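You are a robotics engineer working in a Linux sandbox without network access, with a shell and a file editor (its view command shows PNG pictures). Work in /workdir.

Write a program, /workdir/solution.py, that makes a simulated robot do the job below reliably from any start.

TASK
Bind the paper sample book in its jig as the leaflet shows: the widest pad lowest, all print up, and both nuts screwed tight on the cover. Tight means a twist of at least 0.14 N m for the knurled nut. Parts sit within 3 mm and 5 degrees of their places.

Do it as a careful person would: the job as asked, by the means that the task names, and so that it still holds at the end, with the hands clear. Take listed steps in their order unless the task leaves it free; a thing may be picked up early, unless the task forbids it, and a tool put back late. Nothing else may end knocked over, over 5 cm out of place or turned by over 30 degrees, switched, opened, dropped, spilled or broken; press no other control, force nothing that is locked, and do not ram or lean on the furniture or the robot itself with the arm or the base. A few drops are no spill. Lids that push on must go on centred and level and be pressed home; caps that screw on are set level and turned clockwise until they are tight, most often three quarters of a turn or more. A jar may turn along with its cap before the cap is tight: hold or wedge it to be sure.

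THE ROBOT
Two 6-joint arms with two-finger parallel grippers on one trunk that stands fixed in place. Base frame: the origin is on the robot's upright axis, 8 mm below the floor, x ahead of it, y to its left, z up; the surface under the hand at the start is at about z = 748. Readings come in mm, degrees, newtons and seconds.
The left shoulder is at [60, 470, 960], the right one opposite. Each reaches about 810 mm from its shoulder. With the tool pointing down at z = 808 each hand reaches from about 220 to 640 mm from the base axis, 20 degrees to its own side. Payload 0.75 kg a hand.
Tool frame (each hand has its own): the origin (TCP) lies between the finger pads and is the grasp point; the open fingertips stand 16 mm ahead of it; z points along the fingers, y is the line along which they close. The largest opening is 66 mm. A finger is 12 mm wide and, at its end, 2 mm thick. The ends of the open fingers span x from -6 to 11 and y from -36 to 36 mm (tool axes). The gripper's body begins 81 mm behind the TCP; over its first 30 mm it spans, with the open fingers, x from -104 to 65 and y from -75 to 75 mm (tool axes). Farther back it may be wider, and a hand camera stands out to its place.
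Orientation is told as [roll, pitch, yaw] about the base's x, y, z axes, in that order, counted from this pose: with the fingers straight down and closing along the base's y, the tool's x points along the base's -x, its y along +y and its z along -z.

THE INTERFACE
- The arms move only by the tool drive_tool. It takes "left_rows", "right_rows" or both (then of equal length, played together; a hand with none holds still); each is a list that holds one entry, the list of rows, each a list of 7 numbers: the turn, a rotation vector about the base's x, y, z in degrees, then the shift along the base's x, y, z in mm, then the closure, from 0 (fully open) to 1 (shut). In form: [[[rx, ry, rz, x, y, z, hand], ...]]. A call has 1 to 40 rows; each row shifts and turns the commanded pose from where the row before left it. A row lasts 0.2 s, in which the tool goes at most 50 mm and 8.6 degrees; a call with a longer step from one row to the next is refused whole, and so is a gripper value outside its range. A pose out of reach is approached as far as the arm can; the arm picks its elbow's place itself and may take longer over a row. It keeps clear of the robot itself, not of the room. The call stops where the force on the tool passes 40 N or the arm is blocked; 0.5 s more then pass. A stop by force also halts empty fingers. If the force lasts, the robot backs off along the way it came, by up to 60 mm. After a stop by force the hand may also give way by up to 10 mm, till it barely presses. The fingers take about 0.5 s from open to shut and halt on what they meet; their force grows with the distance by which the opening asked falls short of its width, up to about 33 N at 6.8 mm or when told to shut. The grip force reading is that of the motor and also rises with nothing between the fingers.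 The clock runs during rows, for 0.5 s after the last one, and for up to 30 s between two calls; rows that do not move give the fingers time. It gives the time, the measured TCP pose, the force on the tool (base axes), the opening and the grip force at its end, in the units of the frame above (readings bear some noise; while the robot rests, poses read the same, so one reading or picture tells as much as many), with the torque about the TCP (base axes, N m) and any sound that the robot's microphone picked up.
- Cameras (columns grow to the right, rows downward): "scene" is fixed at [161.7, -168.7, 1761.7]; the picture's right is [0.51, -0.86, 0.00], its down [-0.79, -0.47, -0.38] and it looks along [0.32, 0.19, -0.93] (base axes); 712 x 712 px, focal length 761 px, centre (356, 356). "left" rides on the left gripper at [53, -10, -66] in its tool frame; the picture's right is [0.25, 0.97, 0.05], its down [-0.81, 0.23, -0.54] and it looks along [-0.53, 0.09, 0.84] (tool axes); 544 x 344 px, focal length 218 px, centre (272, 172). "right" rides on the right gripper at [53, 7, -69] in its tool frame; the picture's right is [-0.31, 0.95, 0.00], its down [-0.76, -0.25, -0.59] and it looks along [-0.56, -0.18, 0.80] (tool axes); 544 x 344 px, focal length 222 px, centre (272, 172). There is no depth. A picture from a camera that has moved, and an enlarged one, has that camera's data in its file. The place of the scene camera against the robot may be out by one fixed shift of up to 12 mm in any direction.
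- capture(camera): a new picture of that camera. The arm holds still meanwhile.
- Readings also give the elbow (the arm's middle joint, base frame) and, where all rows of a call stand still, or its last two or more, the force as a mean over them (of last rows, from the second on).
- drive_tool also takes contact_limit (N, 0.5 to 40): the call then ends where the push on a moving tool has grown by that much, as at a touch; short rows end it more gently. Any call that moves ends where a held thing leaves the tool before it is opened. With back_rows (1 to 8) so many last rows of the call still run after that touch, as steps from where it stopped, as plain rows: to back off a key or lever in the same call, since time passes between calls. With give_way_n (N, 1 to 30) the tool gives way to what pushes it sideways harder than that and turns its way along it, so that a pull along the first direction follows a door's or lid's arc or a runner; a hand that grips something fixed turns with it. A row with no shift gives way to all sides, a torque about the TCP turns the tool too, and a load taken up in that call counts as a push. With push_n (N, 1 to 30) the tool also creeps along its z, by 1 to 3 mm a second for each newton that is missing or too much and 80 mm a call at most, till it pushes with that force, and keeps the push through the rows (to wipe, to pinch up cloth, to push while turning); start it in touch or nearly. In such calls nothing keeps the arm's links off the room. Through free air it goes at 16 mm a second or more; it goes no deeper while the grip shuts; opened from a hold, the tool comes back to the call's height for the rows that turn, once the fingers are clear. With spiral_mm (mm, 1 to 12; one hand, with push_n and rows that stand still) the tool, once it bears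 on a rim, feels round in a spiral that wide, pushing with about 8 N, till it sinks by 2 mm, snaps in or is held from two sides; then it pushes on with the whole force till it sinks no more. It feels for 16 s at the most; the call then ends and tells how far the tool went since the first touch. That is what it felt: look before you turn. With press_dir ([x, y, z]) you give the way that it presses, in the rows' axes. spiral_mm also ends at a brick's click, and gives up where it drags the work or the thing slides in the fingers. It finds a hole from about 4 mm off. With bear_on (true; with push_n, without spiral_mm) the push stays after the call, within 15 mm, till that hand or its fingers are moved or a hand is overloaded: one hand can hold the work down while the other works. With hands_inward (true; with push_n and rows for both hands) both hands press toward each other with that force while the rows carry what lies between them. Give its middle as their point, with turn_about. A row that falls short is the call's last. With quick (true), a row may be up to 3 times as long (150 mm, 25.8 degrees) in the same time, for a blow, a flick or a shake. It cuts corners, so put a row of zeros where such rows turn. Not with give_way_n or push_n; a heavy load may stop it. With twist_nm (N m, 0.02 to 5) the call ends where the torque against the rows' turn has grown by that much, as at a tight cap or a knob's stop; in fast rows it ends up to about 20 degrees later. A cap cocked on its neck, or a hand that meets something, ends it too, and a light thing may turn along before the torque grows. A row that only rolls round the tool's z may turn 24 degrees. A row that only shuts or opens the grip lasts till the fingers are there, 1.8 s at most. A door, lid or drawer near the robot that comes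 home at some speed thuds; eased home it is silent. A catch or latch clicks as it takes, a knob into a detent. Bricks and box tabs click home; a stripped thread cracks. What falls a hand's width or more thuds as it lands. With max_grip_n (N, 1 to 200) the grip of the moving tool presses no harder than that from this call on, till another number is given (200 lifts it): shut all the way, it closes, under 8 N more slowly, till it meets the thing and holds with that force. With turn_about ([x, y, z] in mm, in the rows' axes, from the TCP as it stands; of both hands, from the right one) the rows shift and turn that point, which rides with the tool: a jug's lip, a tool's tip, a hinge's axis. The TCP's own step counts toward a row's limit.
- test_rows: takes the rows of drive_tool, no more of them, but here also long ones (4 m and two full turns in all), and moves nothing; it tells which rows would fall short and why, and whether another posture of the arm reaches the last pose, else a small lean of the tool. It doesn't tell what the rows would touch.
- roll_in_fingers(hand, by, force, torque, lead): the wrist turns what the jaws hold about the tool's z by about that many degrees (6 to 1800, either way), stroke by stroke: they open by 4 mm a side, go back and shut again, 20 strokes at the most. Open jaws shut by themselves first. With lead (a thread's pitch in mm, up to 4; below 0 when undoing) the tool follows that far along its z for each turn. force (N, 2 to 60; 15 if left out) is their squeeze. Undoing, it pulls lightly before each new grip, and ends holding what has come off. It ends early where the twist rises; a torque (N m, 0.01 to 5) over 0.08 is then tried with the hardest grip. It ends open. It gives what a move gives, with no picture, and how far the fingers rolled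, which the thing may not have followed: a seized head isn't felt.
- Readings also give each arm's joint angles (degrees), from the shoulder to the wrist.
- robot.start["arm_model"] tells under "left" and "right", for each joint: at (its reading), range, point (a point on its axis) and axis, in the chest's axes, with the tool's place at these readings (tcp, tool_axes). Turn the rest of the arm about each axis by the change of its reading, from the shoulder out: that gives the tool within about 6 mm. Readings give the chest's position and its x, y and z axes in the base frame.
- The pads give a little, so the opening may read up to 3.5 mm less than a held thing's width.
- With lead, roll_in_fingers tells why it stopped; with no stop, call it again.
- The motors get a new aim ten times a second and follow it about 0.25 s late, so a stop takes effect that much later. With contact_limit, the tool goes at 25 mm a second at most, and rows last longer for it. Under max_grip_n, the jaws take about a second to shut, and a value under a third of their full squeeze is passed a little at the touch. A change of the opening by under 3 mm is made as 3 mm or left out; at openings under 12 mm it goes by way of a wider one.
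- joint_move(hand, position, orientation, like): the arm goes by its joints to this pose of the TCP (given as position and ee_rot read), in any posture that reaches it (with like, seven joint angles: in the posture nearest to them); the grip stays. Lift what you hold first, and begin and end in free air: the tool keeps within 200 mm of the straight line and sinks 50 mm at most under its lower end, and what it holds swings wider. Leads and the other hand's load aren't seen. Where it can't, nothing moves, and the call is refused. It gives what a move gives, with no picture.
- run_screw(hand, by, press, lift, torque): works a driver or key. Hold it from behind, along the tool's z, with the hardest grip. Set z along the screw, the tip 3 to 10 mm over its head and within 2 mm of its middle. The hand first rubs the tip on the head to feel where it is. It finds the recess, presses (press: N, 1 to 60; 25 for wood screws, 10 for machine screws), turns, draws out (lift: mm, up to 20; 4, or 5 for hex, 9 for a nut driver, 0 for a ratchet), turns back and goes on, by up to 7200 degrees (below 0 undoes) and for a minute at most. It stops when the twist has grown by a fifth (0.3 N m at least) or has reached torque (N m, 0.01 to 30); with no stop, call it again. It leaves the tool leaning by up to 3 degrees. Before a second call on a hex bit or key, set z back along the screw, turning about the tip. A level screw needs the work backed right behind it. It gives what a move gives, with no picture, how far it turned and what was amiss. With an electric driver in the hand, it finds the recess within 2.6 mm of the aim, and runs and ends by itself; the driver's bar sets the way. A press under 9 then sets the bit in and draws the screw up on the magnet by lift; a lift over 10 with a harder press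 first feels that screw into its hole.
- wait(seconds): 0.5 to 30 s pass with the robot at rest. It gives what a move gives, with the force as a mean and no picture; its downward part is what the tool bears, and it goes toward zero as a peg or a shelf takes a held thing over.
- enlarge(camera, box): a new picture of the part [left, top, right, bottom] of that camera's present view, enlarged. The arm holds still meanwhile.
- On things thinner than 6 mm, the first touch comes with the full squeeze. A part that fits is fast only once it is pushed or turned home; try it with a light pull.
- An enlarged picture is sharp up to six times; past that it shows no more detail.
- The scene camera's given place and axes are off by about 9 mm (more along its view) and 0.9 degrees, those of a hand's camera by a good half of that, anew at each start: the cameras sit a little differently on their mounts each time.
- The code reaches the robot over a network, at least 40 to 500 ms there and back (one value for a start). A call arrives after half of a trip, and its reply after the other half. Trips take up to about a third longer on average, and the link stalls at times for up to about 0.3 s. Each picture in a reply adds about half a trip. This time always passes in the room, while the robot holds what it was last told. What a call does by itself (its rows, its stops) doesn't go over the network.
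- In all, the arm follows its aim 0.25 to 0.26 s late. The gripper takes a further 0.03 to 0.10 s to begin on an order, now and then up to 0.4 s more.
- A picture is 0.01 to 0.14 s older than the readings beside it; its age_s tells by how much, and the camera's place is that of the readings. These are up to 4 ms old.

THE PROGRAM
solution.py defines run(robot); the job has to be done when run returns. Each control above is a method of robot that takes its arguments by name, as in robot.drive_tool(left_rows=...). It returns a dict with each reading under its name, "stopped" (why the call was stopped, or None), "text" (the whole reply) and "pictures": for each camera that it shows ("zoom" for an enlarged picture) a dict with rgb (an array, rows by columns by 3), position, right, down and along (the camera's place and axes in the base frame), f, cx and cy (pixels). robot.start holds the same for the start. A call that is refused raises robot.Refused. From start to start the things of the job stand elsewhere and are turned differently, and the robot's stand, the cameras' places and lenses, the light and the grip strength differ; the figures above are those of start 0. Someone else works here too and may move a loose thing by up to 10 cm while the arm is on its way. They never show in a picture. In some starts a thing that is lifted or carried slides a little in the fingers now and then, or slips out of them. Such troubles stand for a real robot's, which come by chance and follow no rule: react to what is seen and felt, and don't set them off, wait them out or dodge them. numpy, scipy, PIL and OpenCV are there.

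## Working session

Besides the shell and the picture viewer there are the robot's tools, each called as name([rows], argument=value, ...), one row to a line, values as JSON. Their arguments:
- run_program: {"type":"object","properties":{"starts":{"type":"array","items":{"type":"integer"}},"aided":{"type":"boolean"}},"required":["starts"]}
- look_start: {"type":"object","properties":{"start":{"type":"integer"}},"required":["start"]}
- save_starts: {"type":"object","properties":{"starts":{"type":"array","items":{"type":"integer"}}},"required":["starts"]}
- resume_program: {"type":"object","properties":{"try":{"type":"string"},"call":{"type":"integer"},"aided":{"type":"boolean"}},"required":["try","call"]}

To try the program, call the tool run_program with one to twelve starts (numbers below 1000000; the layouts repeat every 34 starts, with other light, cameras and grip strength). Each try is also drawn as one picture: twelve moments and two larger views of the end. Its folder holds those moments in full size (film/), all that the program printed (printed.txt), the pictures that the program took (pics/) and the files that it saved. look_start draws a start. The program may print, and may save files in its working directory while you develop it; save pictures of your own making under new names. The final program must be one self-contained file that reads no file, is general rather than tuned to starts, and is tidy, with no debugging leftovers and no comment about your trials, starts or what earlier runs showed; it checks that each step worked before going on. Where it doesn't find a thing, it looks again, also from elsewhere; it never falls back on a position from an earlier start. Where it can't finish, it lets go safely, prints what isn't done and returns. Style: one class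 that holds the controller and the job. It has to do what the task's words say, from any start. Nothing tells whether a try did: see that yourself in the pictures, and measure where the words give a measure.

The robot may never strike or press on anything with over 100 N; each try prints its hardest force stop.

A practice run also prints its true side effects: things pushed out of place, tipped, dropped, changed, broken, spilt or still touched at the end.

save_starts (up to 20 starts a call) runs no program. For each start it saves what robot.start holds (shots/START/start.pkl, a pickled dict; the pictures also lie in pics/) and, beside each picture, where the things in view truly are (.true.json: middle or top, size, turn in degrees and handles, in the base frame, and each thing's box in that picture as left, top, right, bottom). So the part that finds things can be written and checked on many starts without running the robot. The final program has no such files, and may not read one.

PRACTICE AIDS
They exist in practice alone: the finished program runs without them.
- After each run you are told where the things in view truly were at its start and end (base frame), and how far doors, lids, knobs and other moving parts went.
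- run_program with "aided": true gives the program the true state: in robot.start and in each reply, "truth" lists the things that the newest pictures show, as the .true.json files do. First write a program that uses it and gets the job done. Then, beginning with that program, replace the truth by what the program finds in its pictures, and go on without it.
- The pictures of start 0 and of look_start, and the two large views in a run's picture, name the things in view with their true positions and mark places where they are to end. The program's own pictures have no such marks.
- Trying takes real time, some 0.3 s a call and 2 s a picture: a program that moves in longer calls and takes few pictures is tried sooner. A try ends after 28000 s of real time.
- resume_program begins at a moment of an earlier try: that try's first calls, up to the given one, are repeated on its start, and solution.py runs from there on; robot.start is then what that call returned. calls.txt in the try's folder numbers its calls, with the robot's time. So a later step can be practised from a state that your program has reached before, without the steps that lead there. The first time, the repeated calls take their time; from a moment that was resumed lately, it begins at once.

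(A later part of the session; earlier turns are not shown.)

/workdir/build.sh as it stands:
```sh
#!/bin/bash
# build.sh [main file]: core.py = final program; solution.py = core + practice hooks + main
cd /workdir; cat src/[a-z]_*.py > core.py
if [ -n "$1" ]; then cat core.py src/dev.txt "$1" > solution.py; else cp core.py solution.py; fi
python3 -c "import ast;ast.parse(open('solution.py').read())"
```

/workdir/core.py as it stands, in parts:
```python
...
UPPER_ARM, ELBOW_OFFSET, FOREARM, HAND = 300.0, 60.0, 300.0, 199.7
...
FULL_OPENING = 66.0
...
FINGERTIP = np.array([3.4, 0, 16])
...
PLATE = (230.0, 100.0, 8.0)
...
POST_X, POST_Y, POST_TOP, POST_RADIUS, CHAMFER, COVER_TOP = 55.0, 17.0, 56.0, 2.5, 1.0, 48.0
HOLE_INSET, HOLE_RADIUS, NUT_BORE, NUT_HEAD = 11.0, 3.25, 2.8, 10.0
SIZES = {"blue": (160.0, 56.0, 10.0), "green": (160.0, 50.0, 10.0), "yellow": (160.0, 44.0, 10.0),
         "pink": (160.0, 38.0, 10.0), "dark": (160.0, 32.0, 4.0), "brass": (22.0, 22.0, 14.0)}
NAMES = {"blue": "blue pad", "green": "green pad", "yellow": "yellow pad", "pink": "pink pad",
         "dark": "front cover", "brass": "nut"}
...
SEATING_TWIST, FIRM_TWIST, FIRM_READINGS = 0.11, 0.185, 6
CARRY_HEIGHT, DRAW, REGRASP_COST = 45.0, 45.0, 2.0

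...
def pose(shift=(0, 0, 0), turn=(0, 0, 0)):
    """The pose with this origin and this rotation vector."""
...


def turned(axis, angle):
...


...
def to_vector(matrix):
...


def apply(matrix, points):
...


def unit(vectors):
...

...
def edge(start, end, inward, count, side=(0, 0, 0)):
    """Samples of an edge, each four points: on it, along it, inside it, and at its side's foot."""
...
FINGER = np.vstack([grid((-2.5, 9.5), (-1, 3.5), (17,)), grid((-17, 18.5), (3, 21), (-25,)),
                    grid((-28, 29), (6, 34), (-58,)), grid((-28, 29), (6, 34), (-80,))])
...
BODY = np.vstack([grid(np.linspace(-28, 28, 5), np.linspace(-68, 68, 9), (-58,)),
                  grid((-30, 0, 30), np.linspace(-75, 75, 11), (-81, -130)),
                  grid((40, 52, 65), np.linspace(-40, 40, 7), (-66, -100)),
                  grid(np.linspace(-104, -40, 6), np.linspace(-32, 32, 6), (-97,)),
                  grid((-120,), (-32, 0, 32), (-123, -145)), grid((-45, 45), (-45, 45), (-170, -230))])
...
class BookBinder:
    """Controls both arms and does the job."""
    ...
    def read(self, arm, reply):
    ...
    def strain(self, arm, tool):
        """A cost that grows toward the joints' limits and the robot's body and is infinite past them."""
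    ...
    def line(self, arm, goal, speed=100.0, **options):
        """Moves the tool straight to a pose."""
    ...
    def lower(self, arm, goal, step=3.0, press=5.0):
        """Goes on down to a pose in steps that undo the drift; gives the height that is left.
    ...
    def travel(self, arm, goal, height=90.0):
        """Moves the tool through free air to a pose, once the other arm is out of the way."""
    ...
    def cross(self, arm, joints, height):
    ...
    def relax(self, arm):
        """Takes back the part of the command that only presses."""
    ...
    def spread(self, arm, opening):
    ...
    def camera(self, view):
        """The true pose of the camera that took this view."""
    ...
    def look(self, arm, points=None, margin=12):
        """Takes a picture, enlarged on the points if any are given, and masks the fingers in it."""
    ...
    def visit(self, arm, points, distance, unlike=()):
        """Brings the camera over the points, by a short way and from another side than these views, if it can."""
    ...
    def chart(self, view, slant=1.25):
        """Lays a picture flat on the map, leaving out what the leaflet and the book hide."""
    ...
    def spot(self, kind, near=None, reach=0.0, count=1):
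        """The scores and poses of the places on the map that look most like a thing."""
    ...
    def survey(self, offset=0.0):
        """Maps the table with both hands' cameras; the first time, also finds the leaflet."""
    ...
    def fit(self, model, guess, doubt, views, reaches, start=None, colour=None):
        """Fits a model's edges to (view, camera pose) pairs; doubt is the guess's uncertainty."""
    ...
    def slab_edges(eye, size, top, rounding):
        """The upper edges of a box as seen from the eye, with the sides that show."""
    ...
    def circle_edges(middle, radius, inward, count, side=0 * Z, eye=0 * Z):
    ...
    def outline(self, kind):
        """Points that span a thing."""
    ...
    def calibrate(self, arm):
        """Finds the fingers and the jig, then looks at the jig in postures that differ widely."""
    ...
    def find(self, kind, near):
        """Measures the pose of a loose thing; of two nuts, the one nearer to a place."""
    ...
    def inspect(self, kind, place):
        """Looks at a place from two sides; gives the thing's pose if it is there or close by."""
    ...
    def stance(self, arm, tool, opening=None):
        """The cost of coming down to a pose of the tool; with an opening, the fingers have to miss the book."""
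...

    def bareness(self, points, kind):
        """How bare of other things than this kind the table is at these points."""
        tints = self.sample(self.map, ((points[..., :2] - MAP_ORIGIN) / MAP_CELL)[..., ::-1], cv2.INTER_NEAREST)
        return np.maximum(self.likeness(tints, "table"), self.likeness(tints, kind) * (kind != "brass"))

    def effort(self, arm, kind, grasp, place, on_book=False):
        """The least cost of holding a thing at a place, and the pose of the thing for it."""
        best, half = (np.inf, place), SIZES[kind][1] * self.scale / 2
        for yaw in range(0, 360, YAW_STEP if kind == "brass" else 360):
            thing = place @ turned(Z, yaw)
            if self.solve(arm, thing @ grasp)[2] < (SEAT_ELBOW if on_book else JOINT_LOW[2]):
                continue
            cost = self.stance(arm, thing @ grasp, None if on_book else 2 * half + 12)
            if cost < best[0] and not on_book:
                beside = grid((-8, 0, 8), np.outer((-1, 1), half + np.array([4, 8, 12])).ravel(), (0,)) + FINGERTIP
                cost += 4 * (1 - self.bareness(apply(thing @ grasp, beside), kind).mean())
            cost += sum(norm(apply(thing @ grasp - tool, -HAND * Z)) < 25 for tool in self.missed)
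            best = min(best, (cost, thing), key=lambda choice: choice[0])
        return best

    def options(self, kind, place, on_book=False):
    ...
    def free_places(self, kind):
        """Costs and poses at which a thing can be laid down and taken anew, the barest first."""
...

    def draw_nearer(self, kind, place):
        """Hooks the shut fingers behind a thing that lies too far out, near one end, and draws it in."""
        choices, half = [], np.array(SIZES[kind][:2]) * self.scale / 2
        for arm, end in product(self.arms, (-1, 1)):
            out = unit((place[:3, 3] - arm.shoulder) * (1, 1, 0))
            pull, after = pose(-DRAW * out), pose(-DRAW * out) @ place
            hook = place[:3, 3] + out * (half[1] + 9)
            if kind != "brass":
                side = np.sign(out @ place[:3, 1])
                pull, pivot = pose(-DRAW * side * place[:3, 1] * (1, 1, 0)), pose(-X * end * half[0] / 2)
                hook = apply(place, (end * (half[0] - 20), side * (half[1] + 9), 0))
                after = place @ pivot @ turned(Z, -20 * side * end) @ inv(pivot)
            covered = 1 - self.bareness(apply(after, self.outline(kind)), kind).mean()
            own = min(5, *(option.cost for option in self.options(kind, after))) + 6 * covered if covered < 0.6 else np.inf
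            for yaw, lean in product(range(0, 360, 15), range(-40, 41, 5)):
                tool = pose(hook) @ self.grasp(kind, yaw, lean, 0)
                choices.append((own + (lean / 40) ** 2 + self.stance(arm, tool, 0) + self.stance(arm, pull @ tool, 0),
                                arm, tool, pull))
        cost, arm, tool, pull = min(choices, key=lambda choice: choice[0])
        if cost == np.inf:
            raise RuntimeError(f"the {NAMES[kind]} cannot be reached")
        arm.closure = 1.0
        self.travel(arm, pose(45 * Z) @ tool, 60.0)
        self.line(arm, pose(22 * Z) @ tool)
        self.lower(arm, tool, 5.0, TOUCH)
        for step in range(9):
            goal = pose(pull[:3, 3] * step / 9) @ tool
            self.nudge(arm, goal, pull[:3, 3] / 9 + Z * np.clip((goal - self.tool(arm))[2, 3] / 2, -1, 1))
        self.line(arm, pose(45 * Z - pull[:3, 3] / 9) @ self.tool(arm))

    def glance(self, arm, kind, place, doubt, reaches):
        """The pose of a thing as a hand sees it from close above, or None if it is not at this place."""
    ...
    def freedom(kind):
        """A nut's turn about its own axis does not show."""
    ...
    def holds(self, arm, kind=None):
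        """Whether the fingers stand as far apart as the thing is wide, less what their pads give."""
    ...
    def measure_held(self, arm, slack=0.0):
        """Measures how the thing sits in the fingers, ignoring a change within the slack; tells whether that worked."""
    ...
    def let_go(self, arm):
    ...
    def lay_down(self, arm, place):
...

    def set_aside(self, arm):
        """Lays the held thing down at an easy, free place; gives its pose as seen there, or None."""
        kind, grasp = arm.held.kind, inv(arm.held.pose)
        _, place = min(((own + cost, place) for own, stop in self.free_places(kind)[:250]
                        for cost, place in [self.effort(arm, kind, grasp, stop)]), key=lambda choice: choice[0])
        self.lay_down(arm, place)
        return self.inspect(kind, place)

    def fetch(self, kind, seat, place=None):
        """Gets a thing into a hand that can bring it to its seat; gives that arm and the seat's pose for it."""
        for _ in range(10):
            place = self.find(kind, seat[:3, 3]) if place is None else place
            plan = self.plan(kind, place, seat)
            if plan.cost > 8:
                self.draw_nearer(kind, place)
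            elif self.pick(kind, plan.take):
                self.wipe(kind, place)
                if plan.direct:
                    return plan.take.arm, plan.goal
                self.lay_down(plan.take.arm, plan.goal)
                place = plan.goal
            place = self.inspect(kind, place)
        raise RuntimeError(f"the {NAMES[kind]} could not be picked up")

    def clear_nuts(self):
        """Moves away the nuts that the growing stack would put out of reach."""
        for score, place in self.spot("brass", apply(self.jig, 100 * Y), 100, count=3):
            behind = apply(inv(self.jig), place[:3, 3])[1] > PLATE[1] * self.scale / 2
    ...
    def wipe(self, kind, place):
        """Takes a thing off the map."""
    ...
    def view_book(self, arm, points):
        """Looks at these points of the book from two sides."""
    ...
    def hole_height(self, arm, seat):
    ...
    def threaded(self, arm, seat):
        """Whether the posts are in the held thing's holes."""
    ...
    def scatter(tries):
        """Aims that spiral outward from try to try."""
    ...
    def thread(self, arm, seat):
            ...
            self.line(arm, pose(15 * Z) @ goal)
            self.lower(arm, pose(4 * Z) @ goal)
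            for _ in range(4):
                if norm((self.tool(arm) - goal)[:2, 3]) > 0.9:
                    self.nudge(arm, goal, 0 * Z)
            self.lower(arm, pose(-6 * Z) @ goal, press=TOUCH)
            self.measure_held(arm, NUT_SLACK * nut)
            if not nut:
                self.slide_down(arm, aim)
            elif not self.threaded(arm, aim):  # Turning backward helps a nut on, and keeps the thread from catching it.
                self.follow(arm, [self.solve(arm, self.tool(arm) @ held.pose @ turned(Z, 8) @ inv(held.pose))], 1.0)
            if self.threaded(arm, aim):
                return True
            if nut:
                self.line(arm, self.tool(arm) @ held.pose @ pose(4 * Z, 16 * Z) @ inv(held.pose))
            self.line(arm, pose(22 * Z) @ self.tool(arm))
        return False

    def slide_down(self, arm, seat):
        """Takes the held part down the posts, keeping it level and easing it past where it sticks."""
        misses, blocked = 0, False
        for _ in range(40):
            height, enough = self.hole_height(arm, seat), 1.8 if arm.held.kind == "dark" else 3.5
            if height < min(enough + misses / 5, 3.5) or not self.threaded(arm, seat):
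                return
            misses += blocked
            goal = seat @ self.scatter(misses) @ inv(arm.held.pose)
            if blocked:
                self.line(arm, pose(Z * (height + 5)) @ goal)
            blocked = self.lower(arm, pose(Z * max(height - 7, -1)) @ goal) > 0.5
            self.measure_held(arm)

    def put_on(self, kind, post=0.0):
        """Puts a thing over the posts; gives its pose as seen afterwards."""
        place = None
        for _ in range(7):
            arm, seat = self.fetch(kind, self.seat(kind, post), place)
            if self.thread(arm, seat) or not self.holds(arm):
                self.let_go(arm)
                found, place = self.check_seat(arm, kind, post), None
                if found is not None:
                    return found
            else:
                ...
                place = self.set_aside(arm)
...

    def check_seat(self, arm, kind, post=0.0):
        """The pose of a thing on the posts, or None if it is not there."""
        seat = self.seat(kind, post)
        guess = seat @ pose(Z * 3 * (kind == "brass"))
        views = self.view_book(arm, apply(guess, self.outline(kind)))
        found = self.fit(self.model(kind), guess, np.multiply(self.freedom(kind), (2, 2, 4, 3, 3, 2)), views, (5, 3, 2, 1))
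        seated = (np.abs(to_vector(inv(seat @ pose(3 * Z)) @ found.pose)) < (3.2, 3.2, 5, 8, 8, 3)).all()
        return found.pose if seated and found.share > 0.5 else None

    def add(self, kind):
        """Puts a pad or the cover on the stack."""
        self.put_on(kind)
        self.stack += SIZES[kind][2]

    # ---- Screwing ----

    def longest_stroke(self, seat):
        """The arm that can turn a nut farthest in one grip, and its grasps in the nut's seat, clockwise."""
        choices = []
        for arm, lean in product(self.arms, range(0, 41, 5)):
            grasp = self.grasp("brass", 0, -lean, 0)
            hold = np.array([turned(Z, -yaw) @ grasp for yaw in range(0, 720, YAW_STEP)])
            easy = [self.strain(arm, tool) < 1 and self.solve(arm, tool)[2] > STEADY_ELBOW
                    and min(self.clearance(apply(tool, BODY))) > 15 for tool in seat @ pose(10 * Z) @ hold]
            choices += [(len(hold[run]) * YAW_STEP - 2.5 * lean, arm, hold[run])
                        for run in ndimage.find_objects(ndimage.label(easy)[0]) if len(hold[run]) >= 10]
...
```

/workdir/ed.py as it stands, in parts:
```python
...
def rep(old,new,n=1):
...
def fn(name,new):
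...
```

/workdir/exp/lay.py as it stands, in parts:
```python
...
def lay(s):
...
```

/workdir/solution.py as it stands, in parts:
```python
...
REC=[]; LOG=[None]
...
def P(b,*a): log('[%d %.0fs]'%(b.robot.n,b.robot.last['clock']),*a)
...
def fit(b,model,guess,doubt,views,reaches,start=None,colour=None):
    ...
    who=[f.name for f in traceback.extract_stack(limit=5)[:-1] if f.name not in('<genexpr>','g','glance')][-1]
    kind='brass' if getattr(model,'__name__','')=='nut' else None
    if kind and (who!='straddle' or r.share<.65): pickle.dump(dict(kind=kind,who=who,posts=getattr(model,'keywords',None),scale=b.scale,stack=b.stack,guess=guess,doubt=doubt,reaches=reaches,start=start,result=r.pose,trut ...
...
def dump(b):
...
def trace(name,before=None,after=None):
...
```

View /workdir/pics/a.png

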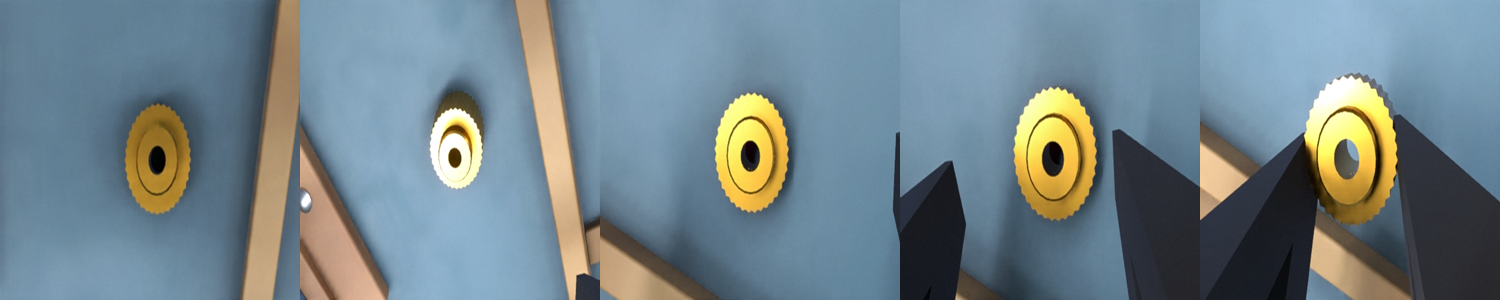

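```bash
cd /workdir; cat > /tmp/e4.py <<'E'
from ed import *
rep('''HOLE_INSET, HOLE_RADIUS, NUT_BORE, NUT_HEAD = 11.0, 3.25, 2.8, 10.0''','''HOLE_INSET, HOLE_RADIUS, NUT_BORE, NUT_HUB, NUT_HEAD = 11.0, 3.25, 2.8, 6.5, 10.0''')
fn('model','''    def nut_edges(self, eye):
        """A nut is a knurled head on a hub; it shows its top, its flank or its underside."""
        radius, hub, bore, top, head = self.scale * np.array([SIZES["brass"][0] / 2 - 0.15, NUT_HUB, NUT_BORE,
                                                              SIZES["brass"][2], NUT_HEAD])
        sight = unit(eye - Z * (top - head / 2))
        if sight[2] > 0.35:
            mouth = self.circle_edges(0 * Z, bore, 0, 24)
            mouth[:, 2, 2] += 0.35 * top
            through = mouth[:, 0] + (eye - mouth[:, 0]) * top / eye[2]
            return [*np.split(self.circle_edges(Z * top, radius, 1.5, 48, -Z * head, eye), 8),
                    *np.split(self.circle_edges(Z * top, bore, -1.5, 24), 4),
                    mouth[norm(through[:, :2], axis=1) < bore - 0.6]]
        if sight[2] < -0.35:
            return [*np.split(self.circle_edges(Z * (top - head), radius, 1.0, 48, Z * head, eye), 8),
                    *np.split(self.circle_edges(0 * Z, hub, 1.5, 24), 4),
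                    *np.split(self.circle_edges(0 * Z, bore, -1.5, 12), 2)]
        edges, across = [], unit(np.cross(Z, sight))
        for reach, end, length in ((radius, top, -head), (radius, top - head, head), (hub, 0, top - head)):
            ring = self.circle_edges(Z * end, reach, 0, int(4 * reach))
            ring[:, 2, 2] += np.sign(length) * 1.5
            edges += np.array_split(ring[ring[:, 0, :2] @ sight[:2] > 0.3 * reach], 3)
        return edges + [edge(out * radius + Z * (top - head + 1), out * radius + Z * (top - 1), -1.5 * out, 12)
                        for out in (-across, across)]

    def model(self, kind, holes=True):
        """The function that gives a thing's edges, in groups of one colour, as seen from a place in its frame."""
        size = np.array(SIZES.get(kind, PLATE)) * self.scale

        def slab(eye):
            rings = [self.circle_edges(hole + Z * size[2], HOLE_RADIUS * self.scale, -2.5, 20) for hole in self.holes(kind)]
            return [np.vstack([self.slab_edges(eye, size, size[2], 0.4)] + rings * holes)]

        return {"wood": lambda eye: [self.slab_edges(eye, size, 0, 1.0)], "brass": self.nut_edges}.get(kind, slab)
''')
fn('pick','''    def grip(self, kind, take):
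        """Shuts the fingers on a thing; tells whether it is between them."""
        arm, place, grasp = take.arm, take.place, take.grasp
        width = SIZES[kind][1] * self.scale
        arm.closure = 0.0
        self.travel(arm, pose(50 * Z) @ place @ grasp, 60.0)
        for height, opening, reaches in ((50, FULL_OPENING, (7, 4, 2, 1)), (22, width + 12, (3, 1.5, 0.9))):
            arm.closure = max(0.0, 1 - opening / FULL_OPENING)
            self.line(arm, pose(height * Z) @ place @ grasp)
            place = self.glance(arm, kind, place, (4, 4, 1, 1, 1, 2), reaches)
            if place is None:
                return False
        if self.lower(arm, place @ grasp, 5.0, 8.0) < -2:
            self.line(arm, pose(7 * Z) @ place @ grasp)
            self.lower(arm, pose(0.5 * Z) @ place @ grasp, 2.0, 8.0)
        self.relax(arm)
        self.spread(arm, 0)
        arm.held = Record(kind=kind, pose=inv(self.tool(arm)) @ place)
        arm.held.pose[1, 3] = 0
        if not self.holds(arm):
            self.missed.append(place @ grasp)
            self.let_go(arm)
        return arm.held is not None

    def pick(self, kind, take):
        """Takes a thing up; tells whether it is in the hand."""
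        arm = take.arm
        if not self.grip(kind, take):
            return False
        start = self.tool(arm)
        self.line(arm, pose(40 * Z) @ start)
        if self.holds(arm) and self.measure_held(arm):
            self.wipe(kind, take.place)
            return True
        if self.holds(arm):
            self.missed.append(start)
            self.line(arm, pose(3 * Z) @ start)
        self.let_go(arm)
        return False
''')
rep('''    def draw_nearer(self, kind, place):''','''    def resting(self, tilt):
        """The pose of a nut that lies on the origin with its axis tilted toward x."""
        return pose(-Z * apply(turned(Y, tilt), self.nut_hull())[:, 2].min(), Y * tilt)

    def plan_righting(self, nut):
        """A grasp of a toppled nut, and the pose nearest to upright in which that hand can lay it down."""
        tilt, heading = np.degrees([np.arccos(nut[2, 2]), np.arctan2(nut[1, 2], nut[0, 2])])
        middle = Z * (SIZES["brass"][2] - NUT_HEAD / 2) * self.scale
        tip = np.maximum(apply(nut, middle) - 3 * Z, (-np.inf, -np.inf, self.table + 6))
        choices = []
        for arm, yaw, lean, flip in product(self.arms, range(0, 360, 15) if tilt > 160 else (heading,),
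                                            np.arange(-45, 48, 2.5), (0, 180)):
            place = pose(apply(nut, middle), Z * yaw) @ turned(Y, tilt) @ pose(-middle)
            tool = pose(tip, Z * yaw) @ turned(Y, lean) @ turned(Z, flip) @ turned(X, 180) @ pose(-FINGERTIP)
            left = tilt - lean - RELEASE_LEAN
            rest = max(left, 90 * np.ceil(max(left - 15, 0) / 90))
            cost = self.stance(arm, tool, SIZES["brass"][1] + 12) + rest / 15 + (lean / 60) ** 2 + self.misgiving(tool)
            choices.append(Record(cost=cost, arm=arm, place=place, grasp=inv(place) @ tool, rest=self.resting(rest)))
        return min(choices, key=lambda choice: choice.cost)

    def draw_nearer(self, kind, place):''')
rep('''            cost += sum(norm(apply(thing @ grasp - tool, -HAND * Z)) < 25 for tool in self.missed)
            best = min(best, (cost, thing),''','''            best = min(best, (cost + self.misgiving(thing @ grasp), thing),''')
rep('''    def bareness(self, points, kind):''','''    def misgiving(self, tool):
        """How often a pose like this one has failed."""
        return sum(norm(apply(tool - other, -HAND * Z)) < 25 for other in self.missed)

    def bareness(self, points, kind):''')
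rep('''        return pose(-Z * apply(turned(Y, tilt), self.nut_hull())[:, 2].min(), Y * tilt)''',
'''        radius, _, top = np.multiply(SIZES["brass"], (0.5, 0.5, 1))
        profile = np.array([(NUT_HUB, 0, 0), (radius, 0, top - NUT_HEAD), (radius, 0, top)]) * self.scale
        return pose(-Z * apply(turned(Y, tilt), profile)[:, 2].min(), Y * tilt)''')
fn('set_aside','''    def set_aside(self, arm, rest=np.eye(4)):
        """Lays the held thing down, resting like this, where it is easy to take anew; gives its pose as seen, or None."""
        kind, grasp = arm.held.kind, rest @ inv(arm.held.pose)
        _, place = min(((own + cost + min(self.stance(arm, place @ turned(Z, 180) @ grasp), 2), place)
                        for own, stop in self.free_places(kind)[:250]
                        for cost, place in [self.effort(arm, kind, grasp, stop)]), key=lambda choice: choice[0])
        self.lay_down(arm, place @ rest)
        return self.inspect(kind, place)
''')
fn('fetch','''    def fetch(self, kind, seat, place=None):
        """Gets a thing into a hand that can bring it to its seat; gives that arm and the seat's pose for it."""
        for _ in range(14):
            place = self.find(kind, seat[:3, 3]) if place is None else place
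            toppled = kind == "brass" and place[2, 2] < 0.95
            plan = self.plan_righting(place) if toppled else self.plan(kind, place, seat)
            if plan.cost > (25 if toppled else 8):
                self.draw_nearer(kind, place)
            elif self.pick(kind, plan if toppled else plan.take):
                if toppled:
                    place = self.set_aside(plan.arm, plan.rest)
                    continue
                if plan.direct:
                    return plan.take.arm, plan.goal
                self.lay_down(plan.take.arm, plan.goal)
                place = plan.goal
            place = self.inspect(kind, place)
        raise RuntimeError(f"the {NAMES[kind]} could not be picked up")
''')
fn('slide_down','''    def slide_down(self, arm, seat):
        """Takes the held part down the posts, level and easing it past where it sticks, till it or a finger lands."""
        misses, blocked, enough = 0, False, 1.8 if arm.held.kind == "dark" else 3.5
        for _ in range(30):
            fingers = apply(inv(seat) @ self.tool(arm), FINGER)[:, 2].min()
            if min(self.hole_height(arm, seat), fingers + 2) < min(enough + misses / 5, 3.5) or not self.threaded(arm, seat):
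                return
            misses += blocked
            goal = seat @ self.scatter(misses) @ inv(arm.held.pose)
            height = (self.tool(arm) - goal)[2, 3]
            if blocked:
                self.line(arm, pose(Z * (height + 5)) @ goal)
            blocked = self.lower(arm, pose(Z * max(height - 7, -1)) @ goal) > 0.5 or height < 0
            self.measure_held(arm)
''')
fn('check_seat','''    def check_seat(self, arm, kind, post=0.0):
        """The pose of a thing that lies or hangs on the posts, or None if it is not there."""
        seat, holes, tips = self.seat(kind, post), self.holes(kind), (POST_TOP - self.stack) * self.scale
        guesses = [seat @ pose(Z * rise) for rise in np.arange(3 * (kind == "brass"), tips - 4, 6)]
        views = self.view_book(arm, np.vstack([apply(guess, self.outline(kind)) for guess in guesses]))
        found = max((self.fit(self.model(kind), guess, np.multiply(self.freedom(kind), (2, 2, 4, 3, 3, 2)), views, (5, 3, 2, 1))
                     for guess in guesses), key=lambda found: found.hits)
        offsets = apply(inv(seat) @ found.pose, holes) - holes - Z * tips / 2
        on_posts = (np.abs(offsets) < (3.5, 3.5, tips / 2 + 2)).all() and found.pose[2, 2] > 0.97
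        return found.pose if on_posts and found.share > 0.5 else None
''')
fn('add','''    def add(self, kind):
        """Puts a pad or the cover on the stack, gripping it anew as long as it hangs on the posts."""
        found = None
        for _ in range(8):
            found = self.put_on(kind) if found is None else found
            seat = self.seat(kind)
            if apply(inv(seat) @ found, self.holes(kind))[:, 2].max() < (2 if kind == "dark" else 3.2):
                self.stack += SIZES[kind][2]
                return
            take = min(self.options(kind, found, True), key=lambda option: option.cost)
            if self.grip(kind, take):
                self.slide_down(take.arm, seat)
                self.let_go(take.arm)
            found = self.check_seat(take.arm, kind)
        raise RuntimeError(f"the {NAMES[kind]} does not go down the posts")
''')
E
PYTHONPATH=$PYTHONPATH:/workdir python3 /tmp/e4.py; sed -i "s/getattr(model,'__name__','')=='nut'/getattr(model,'__name__','')=='nut_edges'/" src/dev.txt; cat >> src/dev.txt <<'E'
trace('plan_righting',after=lambda b,r,nut:P(b,'FLIP','tilt %.0f'%np.degrees(np.arccos(nut[2,2])),nut[:3,3],r.arm.name,'lean %.0f rest %.0f cost %.1f'%(np.degrees(np.arccos(-(r.place@r.grasp)[2,2]*.99999)),np.degrees(np.arccos(r.rest[2,2]*.99999)),r.cost)))
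trace('inspect',after=lambda b,r,kind,place:kind!='brass' or P(b,'NUT',None if r is None else (apply(r,Z*7*b.scale),'tilt %.0f'%np.degrees(np.arccos(r[2,2]*.99999))),[(t['centre'],t.get('tilt')) for t in REC[-1][2].get('truth') or [] if t['name']=='knurled nut']))
E
cat > exp/m80.py <<'E'
def record(b,near,tag):
    """two views of the nut, saved with the truth"""
    arm=min(b.arms,key=lambda a:a.parked); arm.closure=0.
    b.visit(arm,apply(near,b.outline('brass')),250); b.chart(b.look(arm))
    s,place=b.spot('brass',near[:3,3],60)[0]
    points=apply(place@pose(6*Z),b.outline('brass')); views=[b.look(arm,points,16)]
    b.visit(arm,points,190,unlike=views); views.append(b.look(arm,points,24))
    t=min([t for t in REC[-1][2]['truth'] if t['name']=='knurled nut'],key=lambda t:norm(t['centre']-place[:3,3]))
    P(b,'RECORD',tag,'score %.2f'%s,place[:3,3],near[:3,3],t)
    pickle.dump(dict(scale=b.scale,stack=b.stack,table=b.table,guess=place,near=near,truth=t,views=[(dict(rgb=v.rgb.astype(np.uint8),free=v.free,focal=v.focal,centre=v.centre),b.camera(v)) for v in views]),open('n%04d_%s.pkl'%(b.robot.n,tag),'wb'))
    return pose(t['centre']-apply(near,Z*7*b.scale))@near if 0 else near
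def aside(b,arm,rest):
    kind,grasp='brass',rest@inv(arm.held.pose)
    c,place=min(((own+cost+min(b.stance(arm,place@turned(Z,180)@grasp),2),place) for own,stop in b.free_places(kind)[:250] for cost,place in [b.effort(arm,kind,grasp,stop)]),key=lambda c:c[0])
    P(b,'aside cost %.2f'%c,to_vector(place))
    b.lay_down(arm,place@rest); return place@rest
def take(b,nut,want):
    """grasp with the tool leaning by want toward the axis' heading"""
    tilt,heading=np.degrees([np.arccos(nut[2,2]*.999999),np.arctan2(nut[1,2],nut[0,2])]); middle=Z*9*b.scale
    tip=np.maximum(apply(nut,middle)-3*Z,(-np.inf,-np.inf,b.table+6)); C=[]
    for arm,yaw,flip in product(b.arms,range(0,360,15) if abs(tilt-90)>70 else (heading,),(0,180)):
        place=pose(apply(nut,middle),Z*yaw)@turned(Y,tilt)@pose(-middle); tool=pose(tip,Z*yaw)@turned(Y,want)@turned(Z,flip)@turned(X,180)@pose(-FINGERTIP)
        C.append(Record(cost=b.stance(arm,tool,34),arm=arm,place=place,grasp=inv(place)@tool))
    c=min(C,key=lambda c:c.cost); P(b,'take cost',c.cost); assert c.cost<9
    assert b.pick('brass',c); return c.arm
def main(b):
    for arm in b.arms: b.calibrate(arm)
    b.survey(); dump(b)
    g,m=BookBinder.glance,BookBinder.measure_held
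    nut=b.set_aside(b.fetch('brass',b.jig@pose(90*Z))[0])
    BookBinder.glance=lambda b,arm,kind,place,*a:(lambda r:place if r is None else r)(g(b,arm,kind,place,*a))
    BookBinder.measure_held=lambda b,arm,slack=0:m(b,arm,1e9) or True
    for lean,rest in ((-45,88),(-45,175),(45,95),(20,42)):
        nut=record(b,aside(b,take(b,nut,lean),b.resting(rest)),str(rest))
        if rest>170: nut=pose(apply(nut,Z*9*b.scale))@turned(Y,180)@pose(-Z*9*b.scale)
        dump(b)
E
./build.sh exp/m80.py
```

```text
(no output)
```

run_program(starts=[4,10,17], aided=true)

```text
start 4: the program ran to its end; ended at 265 s after 114 calls; force stops 0; side effects: none; picture: runs/042_start4/film.png
truly, at the start (base frame, mm): sample pad middle [506.0, -236.0, 737.0], turned -80.0 degrees; sample pad middle [259.0, 258.0, 749.0], turned -89.0 degrees; sample pad middle [518.0, 303.0, 745.0], turned -87.0 degrees; sample pad middle [302.0, -180.0, 737.0], turned -19.0 degrees; front cover middle [390.0, 260.0, 746.0], turned 98.0 degrees; knurled nut middle [249.0, 47.0, 739.0], turned -15.0 degrees; knurled nut middle [289.0, -19.0, 739.0], turned -79.0 degrees; paper rest middle [385.0, 260.0, 738.0], turned -82.0 degrees; back board middle [409.0, -25.0, 766.0], turned -88.0 degrees; paper rest middle [346.0, -313.0, 738.0], turned -69.0 degrees; leaflet middle [662.0, -14.0, 872.0], turned -88.0 degrees
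truly, at the end (base frame, mm): sample pad middle [506.0, -236.0, 737.0], turned -80.0 degrees; sample pad middle [259.0, 258.0, 749.0], turned -89.0 degrees; sample pad middle [518.0, 303.0, 745.0], turned -87.0 degrees; sample pad middle [302.0, -180.0, 737.0], turned -19.0 degrees; front cover middle [390.0, 260.0, 746.0], turned 98.0 degrees; knurled nut middle [249.0, 47.0, 739.0], turned -15.0 degrees; knurled nut middle [539.0, -344.0, 739.0], turned -127.0 degrees; paper rest middle [346.0, -313.0, 738.0], turned -69.0 degrees; back board middle [409.0, -25.0, 766.0], turned -88.0 degrees; leaflet middle [662.0, -14.0, 872.0], turned -88.0 degrees; small leg frame middle [400.0, -675.0, 792.0], turned -87.0 degrees; leg holder middle [370.0, -677.0, 740.0], turned -87.0 degrees; neck frill middle [341.0, -678.0, 778.0], turned -87.0 degrees; fin holder middle [237.0, 674.0, 739.0], turned -98.0 degrees
EXC AssertionError()

start 10: the program ran to its end; ended at 287 s after 118 calls; force stops 0; side effects: none; picture: runs/042_start10/film.png
truly, at the start (base frame, mm): sample pad middle [353.0, -139.0, 759.0], turned 140.0 degrees; sample pad middle [288.0, 369.0, 759.0], turned -84.0 degrees; sample pad middle [579.0, 381.0, 753.0], turned 12.0 degrees; sample pad middle [302.0, 59.0, 747.0], turned -88.0 degrees; front cover middle [391.0, 360.0, 754.0], turned 47.0 degrees; knurled nut middle [484.0, -80.0, 749.0], turned -127.0 degrees; knurled nut middle [536.0, 87.0, 749.0], turned 111.0 degrees; back board middle [408.0, 75.0, 776.0], turned -87.0 degrees; paper rest middle [400.0, 316.0, 748.0], turned -106.0 degrees; paper rest middle [360.0, -185.0, 749.0], turned -92.0 degrees; leaflet middle [672.0, 74.0, 872.0], turned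 -88.0 degrees; rocket fin middle [229.0, 702.0, 773.0], turned -93.0 degrees; rocket fin middle [175.0, 705.0, 773.0], turned -93.0 degrees
truly, at the end (base frame, mm): sample pad middle [353.0, -139.0, 759.0], turned 140.0 degrees; sample pad middle [288.0, 369.0, 759.0], turned -84.0 degrees; sample pad middle [579.0, 381.0, 753.0], turned 12.0 degrees; sample pad middle [302.0, 59.0, 747.0], turned -88.0 degrees; front cover middle [391.0, 360.0, 754.0], turned 47.0 degrees; knurled nut middle [484.0, -80.0, 749.0], turned -127.0 degrees; knurled nut middle [507.0, 300.0, 749.0], turned -166.0 degrees; paper rest middle [400.0, 316.0, 748.0], turned -106.0 degrees; back board middle [408.0, 75.0, 776.0], turned -87.0 degrees; leaflet middle [672.0, 74.0, 872.0], turned -88.0 degrees; horn piece middle [344.0, -592.0, 776.0], turned -142.0 degrees; neck frill middle [428.0, -602.0, 788.0], turned -142.0 degrees; dinosaur skull middle [421.0, -533.0, 771.0], turned -142.0 degrees; small leg frame middle [463.0, -648.0, 802.0], turned -142.0 degrees; large leg frame middle [499.0, -694.0, 807.0], turned -142.0 degrees; leg holder middle [446.0, -625.0, 751.0], turned -142.0 degrees
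EXC AssertionError()

start 17: the program ran to its end; ended at 278 s after 116 calls; force stops 0; side effects: none; picture: runs/042_start17/film.png
truly, at the start (base frame, mm): sample pad middle [505.0, -415.0, 740.0], turned 12.0 degrees; sample pad middle [349.0, -11.0, 744.0], turned 55.0 degrees; sample pad middle [518.0, 188.0, 748.0], turned 84.0 degrees; sample pad middle [500.0, -260.0, 753.0], turned -159.0 degrees; front cover middle [421.0, 172.0, 748.0], turned -90.0 degrees; knurled nut middle [638.0, -367.0, 742.0], turned 38.0 degrees; knurled nut middle [568.0, 47.0, 742.0], turned -18.0 degrees; back board middle [470.0, -31.0, 771.0], turned -84.0 degrees; paper rest middle [482.0, -257.0, 741.0], turned -107.0 degrees; paper rest middle [422.0, 267.0, 741.0], turned -136.0 degrees; leaflet middle [722.0, -4.0, 873.0], turned -84.0 degrees
truly, at the end (base frame, mm): sample pad middle [505.0, -415.0, 740.0], turned 12.0 degrees; sample pad middle [349.0, -11.0, 744.0], turned 55.0 degrees; sample pad middle [518.0, 188.0, 748.0], turned 84.0 degrees; sample pad middle [500.0, -260.0, 753.0], turned -159.0 degrees; front cover middle [421.0, 172.0, 748.0], turned -90.0 degrees; knurled nut middle [638.0, -367.0, 742.0], turned 38.0 degrees; knurled nut middle [373.0, 154.0, 742.0], turned -97.0 degrees; paper rest middle [422.0, 267.0, 741.0], turned -136.0 degrees; back board middle [470.0, -31.0, 771.0], turned -84.0 degrees; leaflet middle [722.0, -4.0, 873.0], turned -84.0 degrees; rocket fin middle [356.0, 584.0, 763.0], turned -126.0 degrees; rocket fin middle [316.0, 613.0, 763.0], turned -126.0 degrees; fin holder middle [296.0, 628.0, 741.0], turned -126.0 degrees; small leg frame middle [562.0, -703.0, 797.0], turned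 -42.0 degrees
EXC AssertionError()
```

```bash
cd /workdir; tail -n 12 runs/042_start4/log.txt | cut -c1-200; ls runs/042_start4/state*; cat > exp/lean.py <<'E'
from lay import *
b,P=lay(4); b.stack=48
for p in ((539,-344),(450,-300),(400,-200),(320,-250),(330,-50)):
  for lean in (35,40,42.5,45,47.5):
    o=[]
    for flip in (0,180):
        R=[]
        for arm,yaw in product(b.arms,range(0,360,15)):
            T=pose((*p,b.table+6),Z*yaw)@turned(Y,lean)@turned(Z,flip)@turned(X,180)@pose(-FINGERTIP)
            R.append((b.strain(arm,T),yaw))
        o.append('flip%d body %.0f yaws %d'%(flip,apply(T,BODY)[:,2].min()-b.table,len({y for c,y in R if c<3})))
    if p[0]==539 or lean==40: print(p,lean,o)
E
PYTHONPATH=$PYTHONPATH:exp python3 exp/lean.py
```

```text
Traceback (most recent call last):
  File "solution.py", line 1552, in run
    try: main(b)
         ~~~~^^^
  File "solution.py", line 1642, in main
    nut=record(b,aside(b,take(b,nut,lean),b.resting(rest)),str(rest))
                         ~~~~^^^^^^^^^^^^
  File "solution.py", line 1632, in take
    c=min(C,key=lambda c:c.cost); P(b,'take cost',c.cost); assert c.cost<9
                                                                  ^^^^^^^^
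AssertionError
[114 265s] end cpu 18
runs/042_start4/state0081.pkl
(539, -344) 35 ['flip0 body 38 yaws 14', 'flip180 body 37 yaws 14']
(539, -344) 40 ['flip0 body 29 yaws 16', 'flip180 body 24 yaws 14']
(539, -344) 42.5 ['flip0 body 25 yaws 14', 'flip180 body 17 yaws 14']
(539, -344) 45 ['flip0 body 20 yaws 14', 'flip180 body 10 yaws 14']
(539, -344) 47.5 ['flip0 body 16 yaws 14', 'flip180 body 3 yaws 14']
(450, -300) 40 ['flip0 body 29 yaws 20', 'flip180 body 24 yaws 22']
(400, -200) 40 ['flip0 body 29 yaws 20', 'flip180 body 24 yaws 22']
(320, -250) 40 ['flip0 body 29 yaws 18', 'flip180 body 24 yaws 17']
(330, -50) 40 ['flip0 body 29 yaws 18', 'flip180 body 24 yaws 13']
```

```bash
cd /workdir; sed -i 's/((-45,88),(-45,175),(45,95),(20,42))/((-42,82),(-42,171),(42,98),(20,42))/' exp/m80.py; python3 - <<'E'
s=open('exp/m80.py').read()
s=s.replace("        if rest>170: nut=pose(apply(nut,Z*9*b.scale))@turned(Y,180)@pose(-Z*9*b.scale)\n","        nut=nut@pose(Z*9*b.scale)@turned(Y,{82:8,171:9,98:-8,42:0}[rest])@pose(-Z*9*b.scale)\n")
s=s.replace("return pose(t['centre']-apply(near,Z*7*b.scale))@near if 0 else near","d=(place[:3,3]-apply(near,Z*8*b.scale))*(1,1,0)\n    return pose(d)@near if norm(d)>4 else near")
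open('exp/m80.py','w').write(s)
E
python3 - <<'E'
import sys; sys.path.insert(0,'/workdir')
from ed import *
rep("CARRY_HEIGHT, DRAW, REGRASP_COST = 45.0, 45.0, 2.0","CARRY_HEIGHT, DRAW, REGRASP_COST, RELEASE_LEAN = 45.0, 45.0, 2.0, 40.0")
E
./build.sh exp/m80.py
```

```text
(no output)
```

run_program(starts=[4,10,17,42], aided=true)

```text
start 4: the program ran to its end; ended at 370 s after 175 calls; force stops 0; side effects: none; picture: runs/043_start4/film.png
truly, at the start (base frame, mm): sample pad middle [506.0, -236.0, 737.0], turned -80.0 degrees; sample pad middle [259.0, 258.0, 749.0], turned -89.0 degrees; sample pad middle [518.0, 303.0, 745.0], turned -87.0 degrees; sample pad middle [302.0, -180.0, 737.0], turned -19.0 degrees; front cover middle [390.0, 260.0, 746.0], turned 98.0 degrees; knurled nut middle [249.0, 47.0, 739.0], turned -15.0 degrees; knurled nut middle [289.0, -19.0, 739.0], turned -79.0 degrees; paper rest middle [385.0, 260.0, 738.0], turned -82.0 degrees; back board middle [409.0, -25.0, 766.0], turned -88.0 degrees; paper rest middle [346.0, -313.0, 738.0], turned -69.0 degrees; leaflet middle [662.0, -14.0, 872.0], turned -88.0 degrees
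truly, at the end (base frame, mm): 
EXC ValueError('min() iterable argument is empty')

start 10: the program ran to its end; ended at 499 s after 224 calls; force stops 0; side effects: none; picture: runs/043_start10/film.png
truly, at the start (base frame, mm): sample pad middle [353.0, -139.0, 759.0], turned 140.0 degrees; sample pad middle [288.0, 369.0, 759.0], turned -84.0 degrees; sample pad middle [579.0, 381.0, 753.0], turned 12.0 degrees; sample pad middle [302.0, 59.0, 747.0], turned -88.0 degrees; front cover middle [391.0, 360.0, 754.0], turned 47.0 degrees; knurled nut middle [484.0, -80.0, 749.0], turned -127.0 degrees; knurled nut middle [536.0, 87.0, 749.0], turned 111.0 degrees; back board middle [408.0, 75.0, 776.0], turned -87.0 degrees; paper rest middle [400.0, 316.0, 748.0], turned -106.0 degrees; paper rest middle [360.0, -185.0, 749.0], turned -92.0 degrees; leaflet middle [672.0, 74.0, 872.0], turned -88.0 degrees; rocket fin middle [229.0, 702.0, 773.0], turned -93.0 degrees; rocket fin middle [175.0, 705.0, 773.0], turned -93.0 degrees
truly, at the end (base frame, mm): sample pad middle [353.0, -139.0, 759.0], turned 140.0 degrees; sample pad middle [288.0, 369.0, 759.0], turned -84.0 degrees; sample pad middle [579.0, 381.0, 753.0], turned 12.0 degrees; sample pad middle [302.0, 59.0, 747.0], turned -88.0 degrees; front cover middle [391.0, 360.0, 754.0], turned 47.0 degrees; knurled nut middle [484.0, -80.0, 749.0], turned -127.0 degrees; knurled nut middle [466.0, 320.0, 749.0], turned -143.0 degrees; paper rest middle [400.0, 316.0, 748.0], turned -106.0 degrees; back board middle [408.0, 75.0, 776.0], turned -87.0 degrees; leaflet middle [672.0, 74.0, 872.0], turned -88.0 degrees; horn piece middle [344.0, -592.0, 776.0], turned -142.0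 degrees; neck frill middle [428.0, -602.0, 788.0], turned -142.0 degrees; dinosaur skull middle [421.0, -533.0, 771.0], turned -142.0 degrees; small leg frame middle [463.0, -648.0, 802.0], turned -142.0 degrees; large leg frame middle [499.0, -694.0, 807.0], turned -142.0 degrees; leg holder middle [446.0, -625.0, 751.0], turned -142.0 degrees

start 17: the program ran to its end; ended at 391 s after 173 calls; force stops 0; side effects: none; picture: runs/043_start17/film.png
truly, at the start (base frame, mm): sample pad middle [505.0, -415.0, 740.0], turned 12.0 degrees; sample pad middle [349.0, -11.0, 744.0], turned 55.0 degrees; sample pad middle [518.0, 188.0, 748.0], turned 84.0 degrees; sample pad middle [500.0, -260.0, 753.0], turned -159.0 degrees; front cover middle [421.0, 172.0, 748.0], turned -90.0 degrees; knurled nut middle [638.0, -367.0, 742.0], turned 38.0 degrees; knurled nut middle [568.0, 47.0, 742.0], turned -18.0 degrees; back board middle [470.0, -31.0, 771.0], turned -84.0 degrees; paper rest middle [482.0, -257.0, 741.0], turned -107.0 degrees; paper rest middle [422.0, 267.0, 741.0], turned -136.0 degrees; leaflet middle [722.0, -4.0, 873.0], turned -84.0 degrees
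truly, at the end (base frame, mm): 
EXC ValueError('min() iterable argument is empty')

start 42: the program ran to its end; ended at 347 s after 193 calls; force stops 0; side effects: none; picture: runs/043_start42/film.png
truly, at the start (base frame, mm): 
truly, at the end (base frame, mm): sample pad middle [557.0, -369.0, 754.0], turned 22.0 degrees; sample pad middle [326.0, 28.0, 746.0], turned -94.0 degrees; sample pad middle [505.0, 361.0, 754.0], turned -13.0 degrees; sample pad middle [398.0, 102.0, 746.0], turned 89.0 degrees; front cover middle [463.0, 204.0, 756.0], turned 89.0 degrees; knurled nut middle [285.0, 239.0, 748.0], turned -9.0 degrees; paper rest middle [445.0, 264.0, 747.0], turned -87.0 degrees; back board middle [478.0, 30.0, 776.0], turned -86.0 degrees; dinosaur skull middle [434.0, -696.0, 768.0], turned -75.0 degrees; fin holder middle [305.0, 699.0, 747.0], turned -80.0 degrees; rocket fin middle [331.0, 704.0, 771.0], turned -80.0 degrees; rocket fin middle [278.0, 695.0, 771.0], turned -80.0 degrees; neck frill middle [497.0, -716.0, 783.0], turned -75.0 degrees; rocket fin middle [384.0, 714.0, 771.0], turned -80.0 degrees; rocket fin middle [225.0, 685.0, 771.0], turned -80.0 degrees; small leg frame middle [550.0, -701.0, 797.0], turned -75.0 degrees
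EXC AssertionError()
```

```bash
cd /workdir; for s in 4 10 17 42; do echo == $s; awk '/take cost/,0' runs/043_start$s/log.txt | grep -E "RECORD|cost|PICK|grip|!!|measure_held" | awk '!(/measure_held/&&(c++%2))' | sed "s/ \+/ /g;s/'name': 'knurled nut', //;s/'size[^]]*], //;s/fit [0-9]* //;s/, 'foot.*//;s/ [0-9]*s\]/]/" | cut -c1-170 | awk '/grip|held/{printf "%s %s/%s ",substr($2,1,1),$4,$6; next} /cost/{printf "%s %.1f ",$2,$4; next} {print}'; done; grep -E "jig|PLAN" runs/043_start42/log.txt | cut -c1-150
```

```text
== 4
take 1.5 m 0.72/43 [129] PICK brass True 18.8 [ 0.57 0. 1.5 -0.12 0.14 0.04]
aside 1.2 m 0.63/38 [143] RECORD 82 score 0.66 [ 464. -308. 731.45] [ 460. -300. 741.01] {'centre': [464.0, -301.0, 743.0], 'yaw': -158.0, 'tilt': 90
take 1.1 m 0.98/82 [161] PICK brass True 18.8 [ 0.88 0. 0.72 0.17 0.28 -0.1 ]
aside 2.3 m 1.00/84 == 10
take 1.5 m 0.73/44 [128] PICK brass True 19.5 [ 0.44 0. 0.55 0.2 -0.04 -0. ]
aside 1.5 m 0.67/40 [142] RECORD 82 score 0.70 [502. 310. 741.92] [500. 300. 751.61] {'centre': [509.0, 308.0, 753.0], 'yaw': 179.0, 'tilt': 90
take 1.2 m 0.98/82 [156] PICK brass True 19.5 [-0.7 0. -0.68 -0.03 -0.04 0.03]
aside 3.0 m 1.00/84 [170] RECORD 171 score 0.72 [242. 50. 741.92] [240. 50. 756.49] {'centre': [248.0, 50.0, 749.0], 'yaw': 52.0, 'tilt': 180
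take 1.5 m 0.82/69 [184] PICK brass True 19.0 [ 0.05 -0. 0.75 -0.16 -0.03 -0.18]
aside 2.2 m 0.83/70 [198] RECORD 98 score 0.68 [484. 296. 741.92] [480. 300. 753.95] {'centre': [491.0, 296.0, 753.0], 'yaw': -1.0, 'tilt': 90
take 0.0 m 0.97/70 [211] PICK brass True 19.5 [-0.26 0. 0.08 -0.12 -0.25 0.04]
aside 0.2 m 0.96/69 [224] RECORD 42 score 0.95 [458. 322. 741.92] [460. 325. 746.03] {'centre': [466.0, 320.0, 749.0], 'yaw': -143.0, 'tilt': 0
== 17
take 1.4 m 0.73/45 [128] PICK brass True 20.5 [-0.31 -0. 0.05 -0.15 0.09 0.22]
aside 1.8 m 0.69/43 [144] RECORD 82 score 0.77 [384. 190. 733.54] [380. 175. 743.69] {'centre': [375.0, 191.0, 746.0], 'yaw': -43.0, 'tilt': 90
take 1.0 m 0.95/80 [158] PICK brass True 20.0 [-1.04 0. 0.48 -0.1 0.07 -0.31]
aside 2.6 m 0.93/78 == 42
take 1.5 m 0.74/46 [136] PICK brass True 20.2 [ 1.04 0. 0.28 0.38 -0.3 0.18]
aside 1.7 m 0.71/44 [150] RECORD 82 score 0.81 [336. 240. 739.74] [340. 250. 749.9] {'centre': [330.0, 239.0, 751.0], 'yaw': 179.0, 'tilt': 90
take 1.2 m 0.98/82 [164] PICK brass True 20.2 [-1.11 0. -0.92 -0.42 0.11 -0.03]
aside 3.4 m 1.00/84 [178] RECORD 171 score 0.91 [382. 276. 739.74] [380. 275. 755.02] {'centre': [377.0, 273.0, 748.0], 'yaw': -11.0, 'tilt': 180
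take 1.5 [193] PICK brass False 34.0 
[87 182s] PLAN brass [559.12  19.58 739.92   0.05   0.82   0.  ] left lean 30 e 0 flip 0 cost 1.31 direct
```

```bash
cd /workdir; for s in 4 17; do grep "aside" runs/043_start$s/log.txt | tail -1; done; tail -n 22 runs/043_start42/log.txt | grep '^\[' | cut -c1-140; python3 rec.py 043_start42 183 193 | cut -c1-150; python3 mont.py pics/a.png 4 390 $(ls runs/043_start4/pics/*.png | tail -4) $(ls runs/043_start17/pics/*.png | tail -4)
```

```text
    nut=record(b,aside(b,take(b,nut,lean),b.resting(rest)),str(rest))
    nut=record(b,aside(b,take(b,nut,lean),b.resting(rest)),str(rest))
[164 300s]   fit 36 measure_held share 0.98 hits 82 moved [ 0.08 -0.09  0.04 -0.05  0.01 -0.  ]
[164 300s] PICK brass True 20.2 [-1.11  0.   -0.92 -0.42  0.11 -0.03]
[164 300s] aside cost 3.36 [380.   275.   739.74   0.     0.    34.34]
[166 308s]   fit 37 measure_held share 1.00 hits 84 moved [-0.04 -0.18 -0.34 -0.01 -0.35  0.  ]
[166 308s]   fit 38 measure_held share 1.00 hits 84 moved [-0.04 -0.18 -0.33 -0.02 -0.36 -0.  ]
[178 324s] RECORD 171 score 0.91 [382.   276.   739.74] [380.   275.   755.02] {'name': 'knurled nut', 'centre': [377.0, 273.0, 748.0], 'siz
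[178 324s] take cost 1.4826178198764062
[181 333s]   fit 39 <lambda> share 0.90 hits 76 moved [-0.3   0.2   1.38 -0.14  0.36  0.  ]
[183 335s]   fit 40 <lambda> share 0.00 hits 0 moved [ 0. -0.  0. -0.  0.  0.]
[193 347s] PICK brass False 34.0 
[193 347s] end cpu 19
183 enlarge
184 l 3 [ 1.3  1.  -5.1] c0.49 [389.2, 276.4, 783.3] F [-4.8, 0.5, 2.0] T [-0.03, 0.2, -0.1] 34.0 0.0 
185 l 3 [ 0.8  0.3 -5.1] c0.49 [391.9, 276.1, 780.1] F [-2.4, 0.0, 2.3] T [-0.03, 0.16, -0.13] 34.0 0.0 
186 l 3 [-1.   0.5 -5.1] c0.49 [389.7, 277.3, 774.7] F [-5.8, 1.1, 3.6] T [-0.04, 0.17, -0.06] 34.0 0.1 
187 l 3 [ 0.5 -0.3 -5.1] c0.49 [388.6, 277.8, 768.5] F [-5.7, 0.8, 2.9] T [-0.03, 0.2, -0.1] 34.0 0.0 
188 l 3 [ 1.2 -0.6 -1.9] c0.49 [389.7, 277.4, 767.3] F [-9.5, 1.4, 5.2] T [0.02, 0.0, -0.03] 33.5 0.0 
189 l 3 [-2.4  0.2  1.2] c0.49 [389.6, 277.4, 767.3] F [-0.4, 1.1, 4.1] T [-0.01, 0.11, -0.11] 33.5 0.0 
190 l 2 [0. 0. 0.] c1.00 [390.1, 277.1, 767.3] F [0.0, -0.4, 1.5] T [-0.1, 0.13, -0.05] 0.0 17.0 
191 l 3 [ 0.2 -0.4  1.1] c1.00 [390.1, 277.1, 767.3] F [-0.2, -0.5, 1.6] T [-0.03, 0.14, -0.06] 0.0 16.8 
192 l 2 [0. 0. 0.] c0.49 [389.8, 277.5, 767.3] F [-1.1, 1.1, 4.0] T [-0.04, 0.02, 0.0] 33.5 0.1 
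193 l 6 [-1.9  0.4 53.8] c0.49 [390.5, 277.2, 810.9] F [6.7, -1.1, -4.0] T [0.03, -0.19, 0.14] 34.0 0.0 
```

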